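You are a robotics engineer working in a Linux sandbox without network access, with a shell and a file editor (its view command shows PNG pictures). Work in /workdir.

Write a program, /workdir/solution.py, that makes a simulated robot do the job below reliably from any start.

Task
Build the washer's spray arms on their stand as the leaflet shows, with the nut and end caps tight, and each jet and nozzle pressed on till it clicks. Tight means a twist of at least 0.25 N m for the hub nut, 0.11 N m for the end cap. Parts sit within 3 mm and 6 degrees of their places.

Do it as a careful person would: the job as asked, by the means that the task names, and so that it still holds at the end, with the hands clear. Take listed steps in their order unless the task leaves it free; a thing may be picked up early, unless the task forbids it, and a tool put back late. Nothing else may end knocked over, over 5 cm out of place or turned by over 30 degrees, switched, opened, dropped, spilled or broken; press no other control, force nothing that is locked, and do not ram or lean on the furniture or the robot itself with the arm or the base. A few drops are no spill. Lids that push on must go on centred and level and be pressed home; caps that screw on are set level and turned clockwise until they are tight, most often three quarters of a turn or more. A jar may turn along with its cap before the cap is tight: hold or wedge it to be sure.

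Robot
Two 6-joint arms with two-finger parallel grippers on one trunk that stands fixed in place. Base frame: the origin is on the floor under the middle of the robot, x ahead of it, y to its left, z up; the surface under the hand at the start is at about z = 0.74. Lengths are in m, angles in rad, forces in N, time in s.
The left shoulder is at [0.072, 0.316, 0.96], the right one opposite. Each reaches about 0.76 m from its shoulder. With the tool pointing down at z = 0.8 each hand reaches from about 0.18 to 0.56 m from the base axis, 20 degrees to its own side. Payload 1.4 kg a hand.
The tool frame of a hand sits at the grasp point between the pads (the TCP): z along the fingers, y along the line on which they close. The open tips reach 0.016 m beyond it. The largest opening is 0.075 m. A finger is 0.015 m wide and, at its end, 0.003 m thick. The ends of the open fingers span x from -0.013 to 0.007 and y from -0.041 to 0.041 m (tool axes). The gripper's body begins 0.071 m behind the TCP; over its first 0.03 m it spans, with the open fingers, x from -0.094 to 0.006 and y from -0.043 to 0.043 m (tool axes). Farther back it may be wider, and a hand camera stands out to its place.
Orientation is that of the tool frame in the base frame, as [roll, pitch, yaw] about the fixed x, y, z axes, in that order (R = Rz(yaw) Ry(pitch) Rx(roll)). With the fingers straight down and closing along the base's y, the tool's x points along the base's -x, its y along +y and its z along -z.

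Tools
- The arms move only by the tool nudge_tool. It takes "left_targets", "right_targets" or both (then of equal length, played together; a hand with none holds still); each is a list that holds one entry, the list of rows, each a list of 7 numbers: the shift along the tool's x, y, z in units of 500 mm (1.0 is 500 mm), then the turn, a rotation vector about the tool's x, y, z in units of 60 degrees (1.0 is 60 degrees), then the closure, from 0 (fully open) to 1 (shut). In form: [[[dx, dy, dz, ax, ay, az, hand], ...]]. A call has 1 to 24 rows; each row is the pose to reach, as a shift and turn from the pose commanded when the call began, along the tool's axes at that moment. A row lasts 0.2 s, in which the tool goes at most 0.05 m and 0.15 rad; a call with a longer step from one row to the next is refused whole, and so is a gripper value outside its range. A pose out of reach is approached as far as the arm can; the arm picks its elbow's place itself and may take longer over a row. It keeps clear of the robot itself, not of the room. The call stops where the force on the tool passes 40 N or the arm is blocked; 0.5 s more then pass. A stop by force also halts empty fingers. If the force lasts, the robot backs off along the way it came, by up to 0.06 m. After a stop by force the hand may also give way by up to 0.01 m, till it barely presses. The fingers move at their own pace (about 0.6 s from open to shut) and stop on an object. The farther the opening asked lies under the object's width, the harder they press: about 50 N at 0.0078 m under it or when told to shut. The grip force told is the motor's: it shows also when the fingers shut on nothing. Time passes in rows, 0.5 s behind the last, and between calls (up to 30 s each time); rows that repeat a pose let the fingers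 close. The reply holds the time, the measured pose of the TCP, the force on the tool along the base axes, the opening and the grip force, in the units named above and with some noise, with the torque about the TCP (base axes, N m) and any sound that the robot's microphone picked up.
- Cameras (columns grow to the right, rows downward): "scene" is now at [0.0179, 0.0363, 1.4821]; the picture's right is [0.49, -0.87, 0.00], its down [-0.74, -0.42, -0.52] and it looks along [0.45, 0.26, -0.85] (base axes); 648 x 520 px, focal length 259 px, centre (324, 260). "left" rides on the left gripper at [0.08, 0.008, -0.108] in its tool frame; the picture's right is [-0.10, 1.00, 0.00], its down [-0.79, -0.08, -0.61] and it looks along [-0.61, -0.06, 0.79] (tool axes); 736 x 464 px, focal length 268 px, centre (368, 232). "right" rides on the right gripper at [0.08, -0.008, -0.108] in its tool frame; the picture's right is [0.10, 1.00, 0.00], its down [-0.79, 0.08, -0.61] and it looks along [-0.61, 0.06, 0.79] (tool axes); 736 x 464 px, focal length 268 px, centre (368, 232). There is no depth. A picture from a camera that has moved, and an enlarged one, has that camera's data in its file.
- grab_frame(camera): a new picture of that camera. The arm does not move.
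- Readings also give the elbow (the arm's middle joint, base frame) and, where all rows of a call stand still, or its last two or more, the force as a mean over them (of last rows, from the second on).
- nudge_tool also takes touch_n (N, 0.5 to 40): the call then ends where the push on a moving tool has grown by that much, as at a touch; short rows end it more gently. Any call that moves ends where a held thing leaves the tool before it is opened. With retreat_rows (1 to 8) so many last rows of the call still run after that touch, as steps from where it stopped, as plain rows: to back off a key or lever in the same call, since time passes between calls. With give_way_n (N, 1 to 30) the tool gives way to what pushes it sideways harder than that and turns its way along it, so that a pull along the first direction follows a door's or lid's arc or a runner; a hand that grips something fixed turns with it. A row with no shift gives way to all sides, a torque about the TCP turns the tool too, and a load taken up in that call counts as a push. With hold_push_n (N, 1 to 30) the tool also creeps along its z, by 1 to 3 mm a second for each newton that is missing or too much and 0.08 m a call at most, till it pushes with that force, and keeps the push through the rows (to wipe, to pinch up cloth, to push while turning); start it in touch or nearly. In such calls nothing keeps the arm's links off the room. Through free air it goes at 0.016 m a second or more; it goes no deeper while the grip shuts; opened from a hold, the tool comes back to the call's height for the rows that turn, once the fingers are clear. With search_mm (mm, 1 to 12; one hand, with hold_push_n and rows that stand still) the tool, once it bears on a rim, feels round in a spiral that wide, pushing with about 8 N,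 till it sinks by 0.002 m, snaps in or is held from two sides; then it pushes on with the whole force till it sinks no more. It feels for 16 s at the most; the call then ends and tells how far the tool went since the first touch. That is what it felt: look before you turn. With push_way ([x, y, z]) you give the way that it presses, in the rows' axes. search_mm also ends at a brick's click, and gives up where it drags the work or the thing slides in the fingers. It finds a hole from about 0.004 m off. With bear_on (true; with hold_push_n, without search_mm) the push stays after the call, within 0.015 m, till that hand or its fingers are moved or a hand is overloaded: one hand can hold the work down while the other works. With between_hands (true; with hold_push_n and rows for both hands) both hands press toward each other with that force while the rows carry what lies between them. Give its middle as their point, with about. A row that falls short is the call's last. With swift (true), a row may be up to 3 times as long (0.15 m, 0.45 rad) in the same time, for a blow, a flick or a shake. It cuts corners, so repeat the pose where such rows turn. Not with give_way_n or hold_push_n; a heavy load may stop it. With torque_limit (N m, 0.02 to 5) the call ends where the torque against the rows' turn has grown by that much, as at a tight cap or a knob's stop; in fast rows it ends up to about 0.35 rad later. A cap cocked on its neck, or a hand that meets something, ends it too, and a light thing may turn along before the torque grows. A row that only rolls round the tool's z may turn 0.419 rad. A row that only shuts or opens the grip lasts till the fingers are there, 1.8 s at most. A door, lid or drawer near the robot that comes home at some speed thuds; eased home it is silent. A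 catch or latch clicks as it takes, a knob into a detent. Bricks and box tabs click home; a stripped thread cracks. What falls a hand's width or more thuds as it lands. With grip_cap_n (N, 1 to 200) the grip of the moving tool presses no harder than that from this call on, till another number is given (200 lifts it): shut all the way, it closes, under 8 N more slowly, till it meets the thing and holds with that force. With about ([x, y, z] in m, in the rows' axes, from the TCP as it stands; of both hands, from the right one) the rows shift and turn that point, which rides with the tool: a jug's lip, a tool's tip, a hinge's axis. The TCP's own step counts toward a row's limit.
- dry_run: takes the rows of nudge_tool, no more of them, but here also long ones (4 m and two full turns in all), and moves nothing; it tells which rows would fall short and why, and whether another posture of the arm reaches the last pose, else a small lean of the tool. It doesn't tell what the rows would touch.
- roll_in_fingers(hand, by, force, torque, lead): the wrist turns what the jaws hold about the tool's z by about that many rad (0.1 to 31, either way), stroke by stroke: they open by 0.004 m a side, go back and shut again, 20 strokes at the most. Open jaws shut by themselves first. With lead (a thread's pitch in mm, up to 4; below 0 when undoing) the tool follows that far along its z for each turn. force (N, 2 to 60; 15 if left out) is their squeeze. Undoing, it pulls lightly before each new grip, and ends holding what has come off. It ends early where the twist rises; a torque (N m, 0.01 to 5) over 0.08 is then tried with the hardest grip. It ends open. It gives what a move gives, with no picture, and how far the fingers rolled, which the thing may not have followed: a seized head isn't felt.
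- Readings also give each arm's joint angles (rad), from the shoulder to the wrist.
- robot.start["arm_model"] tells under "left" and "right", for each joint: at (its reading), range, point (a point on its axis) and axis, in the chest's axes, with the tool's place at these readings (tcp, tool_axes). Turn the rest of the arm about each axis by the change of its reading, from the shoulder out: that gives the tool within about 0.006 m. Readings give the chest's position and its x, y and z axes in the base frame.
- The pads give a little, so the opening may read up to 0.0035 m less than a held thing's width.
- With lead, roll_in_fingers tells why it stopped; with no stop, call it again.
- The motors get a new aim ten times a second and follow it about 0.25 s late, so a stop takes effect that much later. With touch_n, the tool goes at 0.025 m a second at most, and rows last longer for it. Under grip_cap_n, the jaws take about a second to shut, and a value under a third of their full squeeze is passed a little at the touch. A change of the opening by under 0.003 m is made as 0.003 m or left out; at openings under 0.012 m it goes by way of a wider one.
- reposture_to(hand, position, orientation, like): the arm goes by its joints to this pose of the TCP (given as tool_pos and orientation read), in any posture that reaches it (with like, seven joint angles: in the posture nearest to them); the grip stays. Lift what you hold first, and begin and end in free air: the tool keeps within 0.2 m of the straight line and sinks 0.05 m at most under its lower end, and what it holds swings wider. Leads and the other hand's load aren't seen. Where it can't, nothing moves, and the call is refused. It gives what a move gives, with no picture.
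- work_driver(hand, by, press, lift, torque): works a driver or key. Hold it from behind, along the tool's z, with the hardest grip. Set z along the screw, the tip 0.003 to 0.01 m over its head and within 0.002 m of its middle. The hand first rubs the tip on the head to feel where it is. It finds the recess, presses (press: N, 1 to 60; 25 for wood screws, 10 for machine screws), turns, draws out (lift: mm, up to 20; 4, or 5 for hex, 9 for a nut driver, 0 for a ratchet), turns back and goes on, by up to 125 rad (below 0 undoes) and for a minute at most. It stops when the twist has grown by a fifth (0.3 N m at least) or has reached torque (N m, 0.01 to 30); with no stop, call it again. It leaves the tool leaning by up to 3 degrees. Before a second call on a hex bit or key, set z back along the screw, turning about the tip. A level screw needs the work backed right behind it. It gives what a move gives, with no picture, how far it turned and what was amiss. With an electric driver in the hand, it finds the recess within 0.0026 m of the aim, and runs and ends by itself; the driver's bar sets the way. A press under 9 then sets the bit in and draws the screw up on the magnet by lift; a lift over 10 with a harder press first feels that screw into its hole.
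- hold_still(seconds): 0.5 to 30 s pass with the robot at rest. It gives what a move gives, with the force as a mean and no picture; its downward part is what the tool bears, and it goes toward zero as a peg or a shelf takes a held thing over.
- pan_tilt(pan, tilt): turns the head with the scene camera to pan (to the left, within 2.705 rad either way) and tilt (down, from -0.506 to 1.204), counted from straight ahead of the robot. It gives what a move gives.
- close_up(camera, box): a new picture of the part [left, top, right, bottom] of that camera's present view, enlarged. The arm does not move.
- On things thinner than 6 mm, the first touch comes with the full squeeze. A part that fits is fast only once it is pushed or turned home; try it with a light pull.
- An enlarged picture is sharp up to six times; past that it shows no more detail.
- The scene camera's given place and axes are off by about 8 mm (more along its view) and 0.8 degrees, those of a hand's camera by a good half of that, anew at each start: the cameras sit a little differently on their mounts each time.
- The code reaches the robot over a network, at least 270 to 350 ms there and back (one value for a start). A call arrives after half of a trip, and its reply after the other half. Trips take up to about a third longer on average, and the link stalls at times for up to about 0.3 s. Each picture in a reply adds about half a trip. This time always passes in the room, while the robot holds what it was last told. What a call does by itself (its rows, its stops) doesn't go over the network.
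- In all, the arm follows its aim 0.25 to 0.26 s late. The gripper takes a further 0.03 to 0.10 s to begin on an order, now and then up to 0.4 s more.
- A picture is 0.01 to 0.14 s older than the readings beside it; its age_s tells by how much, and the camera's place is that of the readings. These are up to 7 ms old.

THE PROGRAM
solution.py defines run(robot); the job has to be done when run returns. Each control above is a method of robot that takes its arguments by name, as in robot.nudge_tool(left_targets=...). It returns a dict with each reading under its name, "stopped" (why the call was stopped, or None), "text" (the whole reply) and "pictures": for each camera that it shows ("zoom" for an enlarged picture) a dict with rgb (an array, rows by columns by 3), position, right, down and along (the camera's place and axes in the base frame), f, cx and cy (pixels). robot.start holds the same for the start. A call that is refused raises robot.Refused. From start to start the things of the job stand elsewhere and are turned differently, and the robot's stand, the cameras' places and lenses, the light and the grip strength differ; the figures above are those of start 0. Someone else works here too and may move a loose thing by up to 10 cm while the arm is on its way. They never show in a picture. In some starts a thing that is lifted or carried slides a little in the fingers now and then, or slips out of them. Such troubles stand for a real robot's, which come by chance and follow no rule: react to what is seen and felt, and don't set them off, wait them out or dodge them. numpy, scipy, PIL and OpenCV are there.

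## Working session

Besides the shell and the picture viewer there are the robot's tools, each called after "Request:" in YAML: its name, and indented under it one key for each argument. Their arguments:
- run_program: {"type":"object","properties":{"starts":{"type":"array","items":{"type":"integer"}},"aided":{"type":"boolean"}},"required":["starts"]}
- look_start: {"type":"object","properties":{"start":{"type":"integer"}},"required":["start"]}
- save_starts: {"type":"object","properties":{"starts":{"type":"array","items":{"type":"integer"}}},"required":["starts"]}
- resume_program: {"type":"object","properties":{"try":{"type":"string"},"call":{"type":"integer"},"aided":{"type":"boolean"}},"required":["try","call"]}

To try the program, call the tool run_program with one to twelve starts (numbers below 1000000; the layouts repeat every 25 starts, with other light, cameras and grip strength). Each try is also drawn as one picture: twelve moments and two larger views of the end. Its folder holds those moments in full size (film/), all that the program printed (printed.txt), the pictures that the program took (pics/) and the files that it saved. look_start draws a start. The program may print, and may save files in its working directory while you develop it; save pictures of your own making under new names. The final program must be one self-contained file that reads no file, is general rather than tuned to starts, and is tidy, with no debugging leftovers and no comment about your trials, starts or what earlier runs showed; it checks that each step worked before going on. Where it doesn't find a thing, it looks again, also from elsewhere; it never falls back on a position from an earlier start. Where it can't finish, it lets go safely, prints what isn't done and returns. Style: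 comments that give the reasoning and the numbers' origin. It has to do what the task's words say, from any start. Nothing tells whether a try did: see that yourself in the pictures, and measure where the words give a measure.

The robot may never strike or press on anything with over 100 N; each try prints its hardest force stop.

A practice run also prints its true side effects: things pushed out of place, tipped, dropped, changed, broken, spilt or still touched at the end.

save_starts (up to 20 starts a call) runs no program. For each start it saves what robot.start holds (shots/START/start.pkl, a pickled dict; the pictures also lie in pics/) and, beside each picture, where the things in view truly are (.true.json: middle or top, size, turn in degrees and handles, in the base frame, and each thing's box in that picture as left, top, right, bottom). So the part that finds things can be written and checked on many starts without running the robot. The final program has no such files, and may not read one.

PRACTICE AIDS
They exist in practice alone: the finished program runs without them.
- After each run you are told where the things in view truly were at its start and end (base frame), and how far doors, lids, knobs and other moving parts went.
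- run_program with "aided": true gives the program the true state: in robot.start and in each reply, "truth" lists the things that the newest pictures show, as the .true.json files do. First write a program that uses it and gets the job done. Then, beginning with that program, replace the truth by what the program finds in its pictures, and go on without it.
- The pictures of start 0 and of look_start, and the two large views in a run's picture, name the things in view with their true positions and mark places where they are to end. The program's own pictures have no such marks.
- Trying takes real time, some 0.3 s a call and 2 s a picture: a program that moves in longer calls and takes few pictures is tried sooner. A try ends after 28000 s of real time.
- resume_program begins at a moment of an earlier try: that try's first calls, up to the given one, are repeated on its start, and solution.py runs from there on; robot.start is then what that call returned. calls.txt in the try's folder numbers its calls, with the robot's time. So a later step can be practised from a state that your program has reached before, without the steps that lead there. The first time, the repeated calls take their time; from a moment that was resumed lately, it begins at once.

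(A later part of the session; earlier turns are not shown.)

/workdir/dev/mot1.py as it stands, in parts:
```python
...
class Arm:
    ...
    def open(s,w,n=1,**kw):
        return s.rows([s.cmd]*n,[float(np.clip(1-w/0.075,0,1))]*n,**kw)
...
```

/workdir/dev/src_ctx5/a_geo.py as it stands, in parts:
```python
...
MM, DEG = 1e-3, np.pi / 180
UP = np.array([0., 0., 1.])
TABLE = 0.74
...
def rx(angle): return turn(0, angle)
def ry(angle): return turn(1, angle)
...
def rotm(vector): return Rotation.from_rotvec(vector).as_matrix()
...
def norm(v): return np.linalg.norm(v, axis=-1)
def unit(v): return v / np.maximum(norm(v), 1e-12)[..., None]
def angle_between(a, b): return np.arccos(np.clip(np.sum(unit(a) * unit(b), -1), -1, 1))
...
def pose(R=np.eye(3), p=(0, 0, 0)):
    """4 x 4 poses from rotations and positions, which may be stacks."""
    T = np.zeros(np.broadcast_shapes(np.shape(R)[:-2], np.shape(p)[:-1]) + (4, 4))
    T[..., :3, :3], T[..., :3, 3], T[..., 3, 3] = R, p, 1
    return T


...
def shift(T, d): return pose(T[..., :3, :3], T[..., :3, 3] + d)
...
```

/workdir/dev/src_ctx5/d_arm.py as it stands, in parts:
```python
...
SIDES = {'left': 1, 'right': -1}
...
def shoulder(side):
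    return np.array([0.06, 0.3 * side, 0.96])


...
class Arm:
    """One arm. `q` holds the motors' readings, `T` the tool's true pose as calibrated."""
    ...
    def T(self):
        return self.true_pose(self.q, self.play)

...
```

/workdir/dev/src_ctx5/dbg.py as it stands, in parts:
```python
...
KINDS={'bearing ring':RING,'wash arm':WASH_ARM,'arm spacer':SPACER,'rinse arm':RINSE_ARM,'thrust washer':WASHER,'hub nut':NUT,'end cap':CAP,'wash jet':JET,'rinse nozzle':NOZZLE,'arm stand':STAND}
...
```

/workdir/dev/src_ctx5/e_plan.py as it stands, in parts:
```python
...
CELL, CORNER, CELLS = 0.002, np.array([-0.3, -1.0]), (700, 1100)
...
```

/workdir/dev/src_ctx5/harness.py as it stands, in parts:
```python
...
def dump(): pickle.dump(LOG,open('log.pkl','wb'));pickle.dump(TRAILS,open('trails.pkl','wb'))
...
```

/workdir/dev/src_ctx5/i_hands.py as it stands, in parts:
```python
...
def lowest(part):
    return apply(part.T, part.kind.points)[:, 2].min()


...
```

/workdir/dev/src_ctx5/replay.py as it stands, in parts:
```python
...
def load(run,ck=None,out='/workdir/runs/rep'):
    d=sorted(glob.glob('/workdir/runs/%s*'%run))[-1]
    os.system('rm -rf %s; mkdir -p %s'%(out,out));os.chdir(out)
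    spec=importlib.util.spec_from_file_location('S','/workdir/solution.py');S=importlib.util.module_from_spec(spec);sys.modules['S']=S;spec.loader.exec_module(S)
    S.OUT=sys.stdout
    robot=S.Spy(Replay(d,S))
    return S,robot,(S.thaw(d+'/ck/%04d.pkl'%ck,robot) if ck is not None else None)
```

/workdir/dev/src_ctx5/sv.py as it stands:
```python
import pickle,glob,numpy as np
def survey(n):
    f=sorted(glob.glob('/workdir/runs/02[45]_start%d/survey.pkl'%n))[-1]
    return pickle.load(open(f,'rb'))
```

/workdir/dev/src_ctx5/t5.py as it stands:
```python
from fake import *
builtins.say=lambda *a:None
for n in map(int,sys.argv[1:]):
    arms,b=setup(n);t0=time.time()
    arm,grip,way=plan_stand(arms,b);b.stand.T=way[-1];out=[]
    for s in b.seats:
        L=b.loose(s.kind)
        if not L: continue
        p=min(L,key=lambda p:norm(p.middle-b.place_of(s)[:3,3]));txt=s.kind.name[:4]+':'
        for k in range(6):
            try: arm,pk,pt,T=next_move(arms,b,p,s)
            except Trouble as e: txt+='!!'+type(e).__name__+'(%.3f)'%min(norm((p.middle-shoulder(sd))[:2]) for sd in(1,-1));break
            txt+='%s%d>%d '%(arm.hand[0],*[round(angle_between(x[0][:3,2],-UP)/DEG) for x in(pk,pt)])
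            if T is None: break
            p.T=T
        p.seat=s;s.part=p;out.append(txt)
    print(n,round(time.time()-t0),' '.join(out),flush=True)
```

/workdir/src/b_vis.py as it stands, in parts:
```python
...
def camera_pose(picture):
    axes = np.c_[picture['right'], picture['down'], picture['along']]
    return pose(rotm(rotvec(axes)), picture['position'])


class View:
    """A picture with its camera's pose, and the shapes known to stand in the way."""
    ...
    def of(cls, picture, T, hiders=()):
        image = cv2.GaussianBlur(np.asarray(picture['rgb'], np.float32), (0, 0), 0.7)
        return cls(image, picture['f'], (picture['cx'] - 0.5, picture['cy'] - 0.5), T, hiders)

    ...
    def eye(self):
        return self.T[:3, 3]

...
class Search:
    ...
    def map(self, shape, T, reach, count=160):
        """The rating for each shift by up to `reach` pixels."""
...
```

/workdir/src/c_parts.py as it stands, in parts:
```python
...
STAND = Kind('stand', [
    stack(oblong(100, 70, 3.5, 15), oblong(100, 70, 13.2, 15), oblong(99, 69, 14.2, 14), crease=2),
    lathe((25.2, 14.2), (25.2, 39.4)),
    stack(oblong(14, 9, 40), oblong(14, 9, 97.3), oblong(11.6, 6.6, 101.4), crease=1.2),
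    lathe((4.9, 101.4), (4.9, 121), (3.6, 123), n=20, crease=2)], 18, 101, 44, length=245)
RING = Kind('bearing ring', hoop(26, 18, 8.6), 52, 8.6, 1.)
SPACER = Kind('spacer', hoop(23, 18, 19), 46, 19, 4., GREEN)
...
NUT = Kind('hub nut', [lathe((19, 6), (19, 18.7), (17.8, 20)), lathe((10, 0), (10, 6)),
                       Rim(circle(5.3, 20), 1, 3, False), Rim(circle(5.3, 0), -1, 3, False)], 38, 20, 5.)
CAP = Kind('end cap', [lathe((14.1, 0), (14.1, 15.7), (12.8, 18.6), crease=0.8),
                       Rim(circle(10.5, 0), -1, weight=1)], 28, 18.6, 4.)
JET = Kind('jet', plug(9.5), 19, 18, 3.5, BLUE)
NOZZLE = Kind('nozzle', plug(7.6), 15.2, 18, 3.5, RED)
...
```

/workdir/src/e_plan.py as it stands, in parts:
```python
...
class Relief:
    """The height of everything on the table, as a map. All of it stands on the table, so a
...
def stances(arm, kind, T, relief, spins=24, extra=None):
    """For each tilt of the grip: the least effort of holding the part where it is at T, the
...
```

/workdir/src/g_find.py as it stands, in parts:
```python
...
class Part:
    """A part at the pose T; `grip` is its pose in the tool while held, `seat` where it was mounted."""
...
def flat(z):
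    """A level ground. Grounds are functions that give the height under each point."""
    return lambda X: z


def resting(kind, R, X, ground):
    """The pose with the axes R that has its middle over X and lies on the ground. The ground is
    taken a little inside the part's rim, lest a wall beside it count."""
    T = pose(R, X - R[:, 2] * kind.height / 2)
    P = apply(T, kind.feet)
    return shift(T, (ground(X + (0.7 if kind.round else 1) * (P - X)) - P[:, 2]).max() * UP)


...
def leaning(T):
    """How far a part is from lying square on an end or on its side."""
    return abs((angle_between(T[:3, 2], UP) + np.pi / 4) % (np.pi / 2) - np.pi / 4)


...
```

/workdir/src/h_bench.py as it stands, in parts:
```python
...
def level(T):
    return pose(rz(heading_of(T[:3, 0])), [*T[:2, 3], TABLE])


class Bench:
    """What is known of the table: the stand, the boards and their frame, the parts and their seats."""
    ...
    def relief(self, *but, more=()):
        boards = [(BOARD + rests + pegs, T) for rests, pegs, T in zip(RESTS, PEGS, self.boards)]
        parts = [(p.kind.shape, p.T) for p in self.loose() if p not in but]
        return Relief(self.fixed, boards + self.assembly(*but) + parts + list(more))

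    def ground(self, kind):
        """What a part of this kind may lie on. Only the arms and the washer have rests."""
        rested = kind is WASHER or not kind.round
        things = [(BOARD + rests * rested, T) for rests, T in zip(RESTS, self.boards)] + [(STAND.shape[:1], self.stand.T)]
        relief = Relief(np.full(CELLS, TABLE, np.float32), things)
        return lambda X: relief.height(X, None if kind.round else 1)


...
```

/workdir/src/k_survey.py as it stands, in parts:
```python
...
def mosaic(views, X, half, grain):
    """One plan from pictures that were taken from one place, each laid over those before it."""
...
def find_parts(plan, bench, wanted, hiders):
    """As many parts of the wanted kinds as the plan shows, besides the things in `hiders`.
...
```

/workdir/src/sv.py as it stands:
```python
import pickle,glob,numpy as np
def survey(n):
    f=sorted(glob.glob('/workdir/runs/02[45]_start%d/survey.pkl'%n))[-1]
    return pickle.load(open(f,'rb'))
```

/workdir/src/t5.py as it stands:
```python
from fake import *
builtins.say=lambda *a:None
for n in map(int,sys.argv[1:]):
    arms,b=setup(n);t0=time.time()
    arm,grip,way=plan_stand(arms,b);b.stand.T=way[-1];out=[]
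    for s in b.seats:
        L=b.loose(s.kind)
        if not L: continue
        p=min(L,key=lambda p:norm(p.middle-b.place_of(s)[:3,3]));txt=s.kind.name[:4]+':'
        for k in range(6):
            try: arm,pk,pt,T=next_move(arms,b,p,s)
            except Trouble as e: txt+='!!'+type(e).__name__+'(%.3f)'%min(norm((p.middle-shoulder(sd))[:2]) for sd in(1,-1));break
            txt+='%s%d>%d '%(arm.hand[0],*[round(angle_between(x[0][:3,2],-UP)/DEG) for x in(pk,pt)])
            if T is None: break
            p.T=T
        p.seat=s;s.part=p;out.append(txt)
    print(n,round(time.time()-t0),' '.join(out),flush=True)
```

```bash
cd /workdir/src; cat > t21.py <<'EOF'
from dbg import *
from sv import survey
import builtins
builtins.say=lambda *a:0;builtins.mmdeg=mmdeg;builtins.CANDS=[]
from k_survey import *
for n in map(int,sys.argv[1:]):
    s=survey(n);C,S,L,R,B=pickle.load(open('/workdir/dev/fix%d.pkl'%n,'rb'))
    st=[t for t in s['truth'] if t['name']=='arm stand'][0];D=pose(p=[*(st['centre'][:2]-S[:2,3]),0])
    C,S,L,R,B=[D@x for x in(C,S,L,R,B)]
    b=Bench(S,level(B),[L,R])
    views=[View.of(p,C@camera_pose(p)) for p in s['pics']]
    plan=mosaic(views,B[:3,3]+.015*UP,.7,MM)
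    found=find_parts(plan,b,[x.kind for x in b.seats],b.fixtures+[(STAND.shape[1:],S)])
    pickle.dump((S,level(B),[L,R],[(p.kind.name,p.T) for p in found]),open('/workdir/dev/bench%d.pkl'%n,'wb'))
    print(n,[(p.kind.name,round(angle_between(p.T[:3,2],UP)/DEG),round(lowest(p),4),round(min(norm((p.middle-shoulder(sd))[:2]) for sd in(1,-1)),3)) for p in found if not p.kind.round or p.T[2,2]<.98 or min(norm((p.middle-shoulder(sd))[:2]) for sd in(1,-1))>.66])
EOF
cat > fake.py <<'EOF'
import builtins,pickle,time,sys
from dbg import *
builtins.say=print;builtins.mmdeg=mmdeg;builtins.TRAILS=[];builtins.CANDS=[]
from k_survey import *
class Fake:
    def __init__(s,n): s.start=pickle.load(open(f'/workdir/shots/{n}/start.pkl','rb'))
    def reposture_to(s,**k): return s.start
def setup(n):
    r=Fake(n);S,B,boards,parts=pickle.load(open('/workdir/dev/bench%d.pkl'%n,'rb'))
    b=Bench(S,B,boards);b.parts=[Part([K for K in KINDS.values() if K.name==k][0],T) for k,T in parts]
    return [Arm(r,h) for h in SIDES],b
def topview(bench,ways=()):
    h=bench.relief(more=[(STAND.shape[:1],T) for T in ways]).heights
    return np.repeat(np.clip((h[150:580,100:1000]-.735)**.5*800,0,255)[::-1,::-1,None],3,2)
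EOF
export OMP_NUM_THREADS=1 OPENBLAS_NUM_THREADS=1; (python t21.py 0 1 2 3 4 5 6 7 8 9 > w1.txt &  python t21.py 10 11 12 13 14 15 16 17 18 19 >w2.txt; wait); cat w1.txt w2.txt | sed "s/[',]//g"; (python t5.py 0 1 2 3 4 5 6 7 8 9 > w1.txt &  python t5.py 10 11 12 13 14 15 16 17 18 19 >w2.txt; wait); cat w1.txt w2.txt
```

```text
0 [(wash arm 0 0.7558 0.508) (rinse arm 2 0.7565 0.566) (nozzle 17 0.7403 0.252) (bearing ring 14 0.742 0.709)]
1 [(wash arm 0 0.7565 0.488) (rinse arm 1 0.7558 0.501) (jet 177 0.7405 0.307) (nozzle 176 0.7383 0.492)]
2 [(wash arm 0 0.756 0.486) (rinse arm 1 0.7556 0.52) (nozzle 84 0.7476 0.687) (bearing ring 16 0.7415 0.632)]
3 [(wash arm 0 0.757 0.486) (rinse arm 1 0.7559 0.517) (bearing ring 0 0.7482 0.667)]
4 [(wash arm 41 0.742 0.428) (rinse arm 1 0.7555 0.52) (nozzle 92 0.7368 0.695) (bearing ring 0 0.7469 0.668)]
5 [(wash arm 1 0.7564 0.487) (rinse arm 41 0.7467 0.518) (jet 2 0.7424 0.684)]
6 [(wash arm 1 0.7564 0.356) (rinse arm 1 0.7532 0.48) (nozzle 8 0.7409 0.695) (spacer 18 0.7385 0.625) (bearing ring 22 0.7401 0.363) (end cap 83 0.7388 0.844) (hub nut 57 0.7414 0.266)]
7 [(wash arm 1 0.7563 0.549) (rinse arm 1 0.7548 0.502) (bearing ring 16 0.7412 0.554)]
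8 [(wash arm 1 0.7562 0.526) (rinse arm 1 0.7559 0.484) (jet 28 0.7385 0.306) (jet 83 0.7402 0.676) (nozzle 172 0.7386 0.705)]
9 [(wash arm 1 0.756 0.51) (rinse arm 1 0.7562 0.557) (jet 88 0.7392 0.556)]
10 [(wash arm 0 0.7567 0.493) (rinse arm 5 0.7549 0.537) (jet 176 0.738 0.6) (spacer 12 0.7432 0.685)]
11 [(wash arm 25 0.7382 0.436) (rinse arm 1 0.756 0.514)]
12 [(wash arm 1 0.7562 0.548) (rinse arm 25 0.7387 0.498) (jet 178 0.7385 0.302) (nozzle 2 0.7469 0.669) (bearing ring 13 0.7418 0.629)]
13 [(wash arm 1 0.7555 0.549) (rinse arm 0 0.7553 0.502) (jet 27 0.7378 0.69) (nozzle 173 0.7401 0.727) (spacer 1 0.7441 0.693) (bearing ring 17 0.7402 0.489)]
14 [(wash arm 1 0.7564 0.487) (rinse arm 1 0.7558 0.516) (jet 89 0.7392 0.71) (spacer 16 0.7403 0.67)]
15 [(wash arm 0 0.7568 0.487) (rinse arm 1 0.7559 0.516) (spacer 14 0.7408 0.676)]
16 [(wash arm 1 0.756 0.49) (rinse arm 1 0.7564 0.515) (jet 89 0.7382 0.497) (nozzle 94 0.7381 0.298) (spacer 15 0.7408 0.417) (hub nut 22 0.7403 0.363)]
17 [(wash arm 0 0.756 0.489) (rinse arm 7 0.7499 0.516) (spacer 15 0.7406 0.677) (bearing ring 14 0.7414 0.521)]
18 [(wash arm 1 0.7559 0.486) (rinse arm 1 0.7547 0.5)]
19 [(wash arm 1 0.7556 0.488) (rinse arm 2 0.755 0.514) (spacer 19 0.7397 0.553)]Traceback (most recent call last):
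  File "/workdir/src/t5.py", line 11, in <module>
    try: arm,pk,pt,T=next_move(arms,b,p,s)
                     ~~~~~~~~~^^^^^^^^^^^^
  File "/workdir/src/h_bench.py", line 153, in next_move
    poses = lay_downs(bench, part)
  File "/workdir/src/h_bench.py", line 104, in lay_downs
    poses = [resting(kind, R, X, TABLE) for X in free_spots(bench, part, 6 if kind.round else 20) for R in turns]
             ~~~~~~~^^^^^^^^^^^^^^^^^^^
  File "/workdir/src/g_find.py", line 29, in resting
    return shift(T, (ground(X + (0.7 if kind.round else 1) * (P - X)) - P[:, 2]).max() * UP)
                     ~~~~~~^^^^^^^^^^^^^^^^^^^^^^^^^^^^^^^^^^^^^^^^^^
TypeError: 'float' object is not callable
Traceback (most recent call last):
  File "/workdir/src/t5.py", line 11, in <module>
    try: arm,pk,pt,T=next_move(arms,b,p,s)
                     ~~~~~~~~~^^^^^^^^^^^^
  File "/workdir/src/h_bench.py", line 153, in next_move
    poses = lay_downs(bench, part)
  File "/workdir/src/h_bench.py", line 104, in lay_downs
    poses = [resting(kind, R, X, TABLE) for X in free_spots(bench, part, 6 if kind.round else 20) for R in turns]
             ~~~~~~~^^^^^^^^^^^^^^^^^^^
  File "/workdir/src/g_find.py", line 29, in resting
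    return shift(T, (ground(X + (0.7 if kind.round else 1) * (P - X)) - P[:, 2]).max() * UP)
                     ~~~~~~^^^^^^^^^^^^^^^^^^^^^^^^^^^^^^^^^^^^^^^^^^
TypeError: 'float' object is not callable
```

```bash
cd /workdir/src; sed -i 's/resting(kind, R, X, TABLE)/resting(kind, R, X, flat(TABLE))/' h_bench.py; cat >> fake.py <<'EOF'
def snap(b):
    for p in b.parts:
        z=p.T[:3,2];a=angle_between(z,UP)
        if leaning(p.T)<(9 if p.kind.round else 1.5)*DEG:
            a2=round(a/(np.pi/2))*np.pi/2;R=rotm(unit(np.cross(UP,z))*(a2-a))@p.T[:3,:3]
            p.T=resting(p.kind,R,p.middle,b.ground(p.kind))
        else: p.T=shift(p.T,max(0,TABLE-lowest(p))*UP)
EOF
cat > t22.py <<'EOF'
from fake import *
arms,b=setup(1);b.parts=[];rel=Relief(np.full(CELLS,TABLE,np.float32),[])
for K,R,nm in((NOZZLE,np.eye(3),'up'),(NOZZLE,rx(np.pi),'down'),(NOZZLE,rx(np.pi/2),'across'),(NOZZLE,ry(np.pi/2),'along'),(JET,np.eye(3),'up'),(RING,np.eye(3),''),(SPACER,np.eye(3),''),(NUT,np.eye(3),''),(CAP,np.eye(3),'')):
  for g in(.74,.748):
    o=''
    rel=Relief(np.full(CELLS,g,np.float32),[])
    for r in np.arange(.6,.76,.01):
        T=resting(K,R,np.array([.06+r,.3,0]),flat(g));c,P,_=stances(arms[0],K,T,rel)
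        o+=' %4s'%(round(angle_between(P[c.argmin()][:3,2],-UP)/DEG) if np.isfinite(c.min()) else '-')
    print(K.name[:6].ljust(7),nm.ljust(7),g,o)
print(' '*20,*['%.2f'%r for r in np.arange(.6,.76,.01)])
EOF
python t22.py; sed -i 's/arms,b=setup(n);/arms,b=setup(n);snap(b);/' t5.py;  export OMP_NUM_THREADS=1 OPENBLAS_NUM_THREADS=1; (python t5.py 0 1 2 3 4 5 6 7 8 9 > w1.txt &  python t5.py 10 11 12 13 14 15 16 17 18 19 >w2.txt; wait); cat w1.txt w2.txt
```

```text
nozzle  up      0.74    50   50   50   50   50   50   50   50   50   50   50   55    -    -    -    -    -
nozzle  up      0.748    50   50   50   50   50   50   50   50   50   50   50   55    -    -    -    -    -
nozzle  down    0.74    50   50   50   50   50   50   50   50   50   50   50   55    -    -    -    -    -
nozzle  down    0.748    50   50   50   50   50   50   50   50   50   50   50   55    -    -    -    -    -
nozzle  across  0.74     -    -    -    -    -    -    -    -    -    -    -    -    -    -    -    -    -
nozzle  across  0.748     -    -    -    -    -    -    -    -    -    -    -    -    -    -    -    -    -
nozzle  along   0.74    50   50   50   50   50   50   50   50   50   50   50   55    -    -    -    -    -
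nozzle  along   0.748    50   50   50   50   50   50   50   50   50   50   50   55    -    -    -    -    -
jet     up      0.74    50   50   50   50   50   50   50   50   50   50   55   55    -    -    -    -    -
jet     up      0.748    50   50   50   50   50   50   50   50   50   50   55   55    -    -    -    -    -
bearin          0.74    50   50   50   50   50   50   50   50   50   50   55   55    -    -    -    -    -
bearin          0.748    50   50   50   50   50   50   50   50   50   50   55   55    -    -    -    -    -
spacer          0.74    50   50   50   50   50   50   50   50   50   50   55   55    -    -    -    -    -
spacer          0.748    50   50   50   50   50   50   50   50   50   50   55   55    -    -    -    -    -
hub nu          0.74    55   55   55   55   55   55   55   55   55   55   55   55    -    -    -    -    -
hub nu          0.748    55   55   55   55   55   55   55   55   55   55   55   55    -    -    -    -    -
end ca          0.74    50   50   50   50   50   50   50   50   50   50   55   55    -    -    -    -    -
end ca          0.748    50   50   50   50   50   50   50   50   50   50   55   55    -    -    -    -    -
                     0.60 0.61 0.62 0.63 0.64 0.65 0.66 0.67 0.68 0.69 0.70 0.71 0.72 0.73 0.74 0.75 0.76
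0 2 bear:l54>55 l5>5  wash:l10>10  spac:r30>30  rins:l30>30  thru:r30>30  hub :l10>10  end :l5>5  end :l10>10  jet:l10>10  jet:l5>5  jet:l20>20  jet:l20>20  nozz:l20>20  nozz:l30>30  nozz:l20>5  nozz:!!OutOfReach(0.649)
1 4 bear:l15>15  wash:l10>10  spac:r40>40  rins:r10>10  thru:r10>10  hub :r10>10  end :l15>15  end :l5>5  jet:l10>10  jet:l5>5  jet:l50>35 l35>50 l0>0  jet:l35>35  nozz:l50>35 l35>50 l20>20  nozz:r20>20  nozz:r20>20  nozz:r30>30 
2 3 bear:l34>40  wash:l10>10  spac:r35>35  rins:r15>15  thru:r15>15  hub :l10>10  end :l10>10  end :l0>0  jet:l5>5  jet:l10>10  jet:l25>25  jet:l40>40  nozz:!!OutOfReach(0.422) nozz:r20>20  nozz:r20>20  nozz:r50>50 r35>50 r20>20 
3 2 bear:l50>50 l5>5  wash:l15>15  spac:r15>15  rins:r20>20  thru:r15>15  hub :r15>15  end :l5>5  end :l5>5  jet:l10>10  jet:l15>15  jet:l25>25  jet:l25>25  nozz:r30>30  nozz:l20>20  nozz:r20>20  nozz:r40>40 
4 2 bear:l50>50 l5>5  wash:l42>10  spac:r35>35  rins:r20>20  thru:r15>15  hub :r15>15  end :l10>10  end :l10>10  jet:l10>10  jet:l5>5  jet:l0>0  jet:l20>20  nozz:r20>20  nozz:r20>20  nozz:r15>15  nozz:!!OutOfReach(0.695)
5 2 bear:l15>15  wash:l10>10  spac:r20>20  rins:l42>10  thru:r20>20  hub :l10>10  end :l10>10  end :l5>5  jet:l5>5  jet:l5>5  jet:l15>15  jet:l50>50 l5>5  nozz:l20>20  nozz:r30>30  nozz:r20>20  nozz:r20>20 
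6 2 bear:l27>5  wash:l5>5  spac:l35>50 l5>5  rins:l10>10  thru:l20>20  hub :!!OutOfReach(0.266) end :!!OutOfReach(0.844) nozz:l20>20  nozz:l20>20  nozz:l20>20  nozz:l50>50 l20>20 
7 2 bear:l38>25  wash:r30>30  spac:r30>30  rins:r10>10  thru:r10>10  hub :r10>10  end :r25>25  end :l10>10  jet:r20>20  jet:r25>25  jet:r20>20  jet:l40>40  nozz:r20>20  nozz:r20>20  nozz:r20>20  nozz:r40>40 
8 2 bear:l40>40  wash:l35>35  spac:r40>40  rins:r10>10  thru:r10>10  hub :r10>10  end :l35>35  end :l15>15  jet:l30>30  jet:l25>25  jet:l23>5  jet:!!OutOfReach(0.676) nozz:r20>20  nozz:r20>20  nozz:r20>20  nozz:!!OutOfReach(0.705)
9 3 bear:l40>40  wash:l10>10  spac:r30>30  rins:l25>25  thru:r30>30  hub :l15>15  end :l5>5  end :l10>10  jet:l20>20  jet:l10>10  jet:l15>15  jet:l40>40 r50>35 l20>20  nozz:l20>20  nozz:l35>35  nozz:r20>20  nozz:r20>20 
10 3 bear:l40>40  wash:l10>10  spac:r48>55 r25>25  rins:l30>30  thru:r25>25  hub :l10>10  end :l5>5  end :l10>10  jet:l20>20  jet:l25>25  jet:l0>0  jet:l50>35 l35>50 l20>20  nozz:l30>30  nozz:r20>20  nozz:r30>30  nozz:r40>40 
11 2 bear:l15>15  wash:l26>10  spac:r15>15  rins:r15>15  thru:r15>15  hub :r15>15  end :l10>10  end :l5>5  jet:l5>5  jet:l0>0  jet:l20>20  jet:l25>25  nozz:l20>20  nozz:r25>25  nozz:r20>20  nozz:r40>40 
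12 3 bear:l45>40  wash:l20>20  spac:r30>30  rins:r26>10  thru:r10>10  hub :r10>10  end :r25>25  end :l10>10  jet:r20>20  jet:r30>30  jet:l50>35 l35>50 l20>20  jet:l30>30  nozz:r20>20  nozz:r20>20  nozz:r20>20  nozz:r50>50 r20>20 
13 2 bear:l47>30  wash:l30>30  spac:r50>50 r5>5  rins:r10>10  thru:r10>10  hub :r10>10  end :r35>35  end :l10>10  jet:r20>20  jet:r20>20  jet:l20>20  jet:!!Trouble(0.690) nozz:r20>20  nozz:r20>20  nozz:r20>20  nozz:!!OutOfReach(0.727)
14 2 bear:l50>50 l5>5  wash:l10>10  spac:r44>55 l5>5  rins:r20>20  thru:r20>20  hub :r20>20  end :l5>5  end :l10>10  jet:l10>10  jet:l20>20  jet:l5>5  jet:!!OutOfReach(0.710) nozz:r20>20  nozz:r20>20  nozz:r25>25  nozz:r40>40 
15 2 bear:l40>40  wash:l10>10  spac:r46>55 r15>15  rins:!!Trouble(0.516) thru:r15>15  hub :r15>15  end :l10>10  end :l10>10  jet:l20>20  jet:l5>5  jet:l0>0  jet:l20>20  nozz:r20>20  nozz:r20>20  nozz:r20>20  nozz:r25>25 
16 4 bear:l30>30  wash:l10>10  spac:r4>15  rins:!!Trouble(0.515) thru:r15>15  hub :l27>5  end :l10>10  end :l10>10  jet:l20>20  jet:l0>0  jet:l0>0  jet:l30>30 l35>50 l15>15  nozz:r20>20  nozz:r20>20  nozz:r50>35 r20>20  nozz:r30>30 
17 2 bear:l10>20  wash:l10>10  spac:r46>55 l10>10  rins:!!Trouble(0.516) thru:r20>20  hub :l10>10  end :l5>5  end :l10>10  jet:l5>5  jet:l5>5  jet:l5>5  jet:l20>20  nozz:r20>20  nozz:r20>20  nozz:r25>25  nozz:r30>30 
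18 2 bear:l15>15  wash:l10>10  spac:r40>40  rins:r10>10  thru:r10>10  hub :r10>10  end :l5>5  end :l10>10  jet:l0>0  jet:l10>10  jet:l10>10  jet:l40>40  nozz:r20>20  nozz:r20>20  nozz:r20>20  nozz:r30>30 
19 2 bear:l15>15  wash:l10>10  spac:r19>20  rins:!!Trouble(0.514) thru:r15>15  hub :l10>10  end :l5>5  end :l10>10  jet:l20>20  jet:l20>20  jet:l15>15  jet:l25>25  nozz:r20>20  nozz:r20>20  nozz:r20>20  nozz:r30>30 
```

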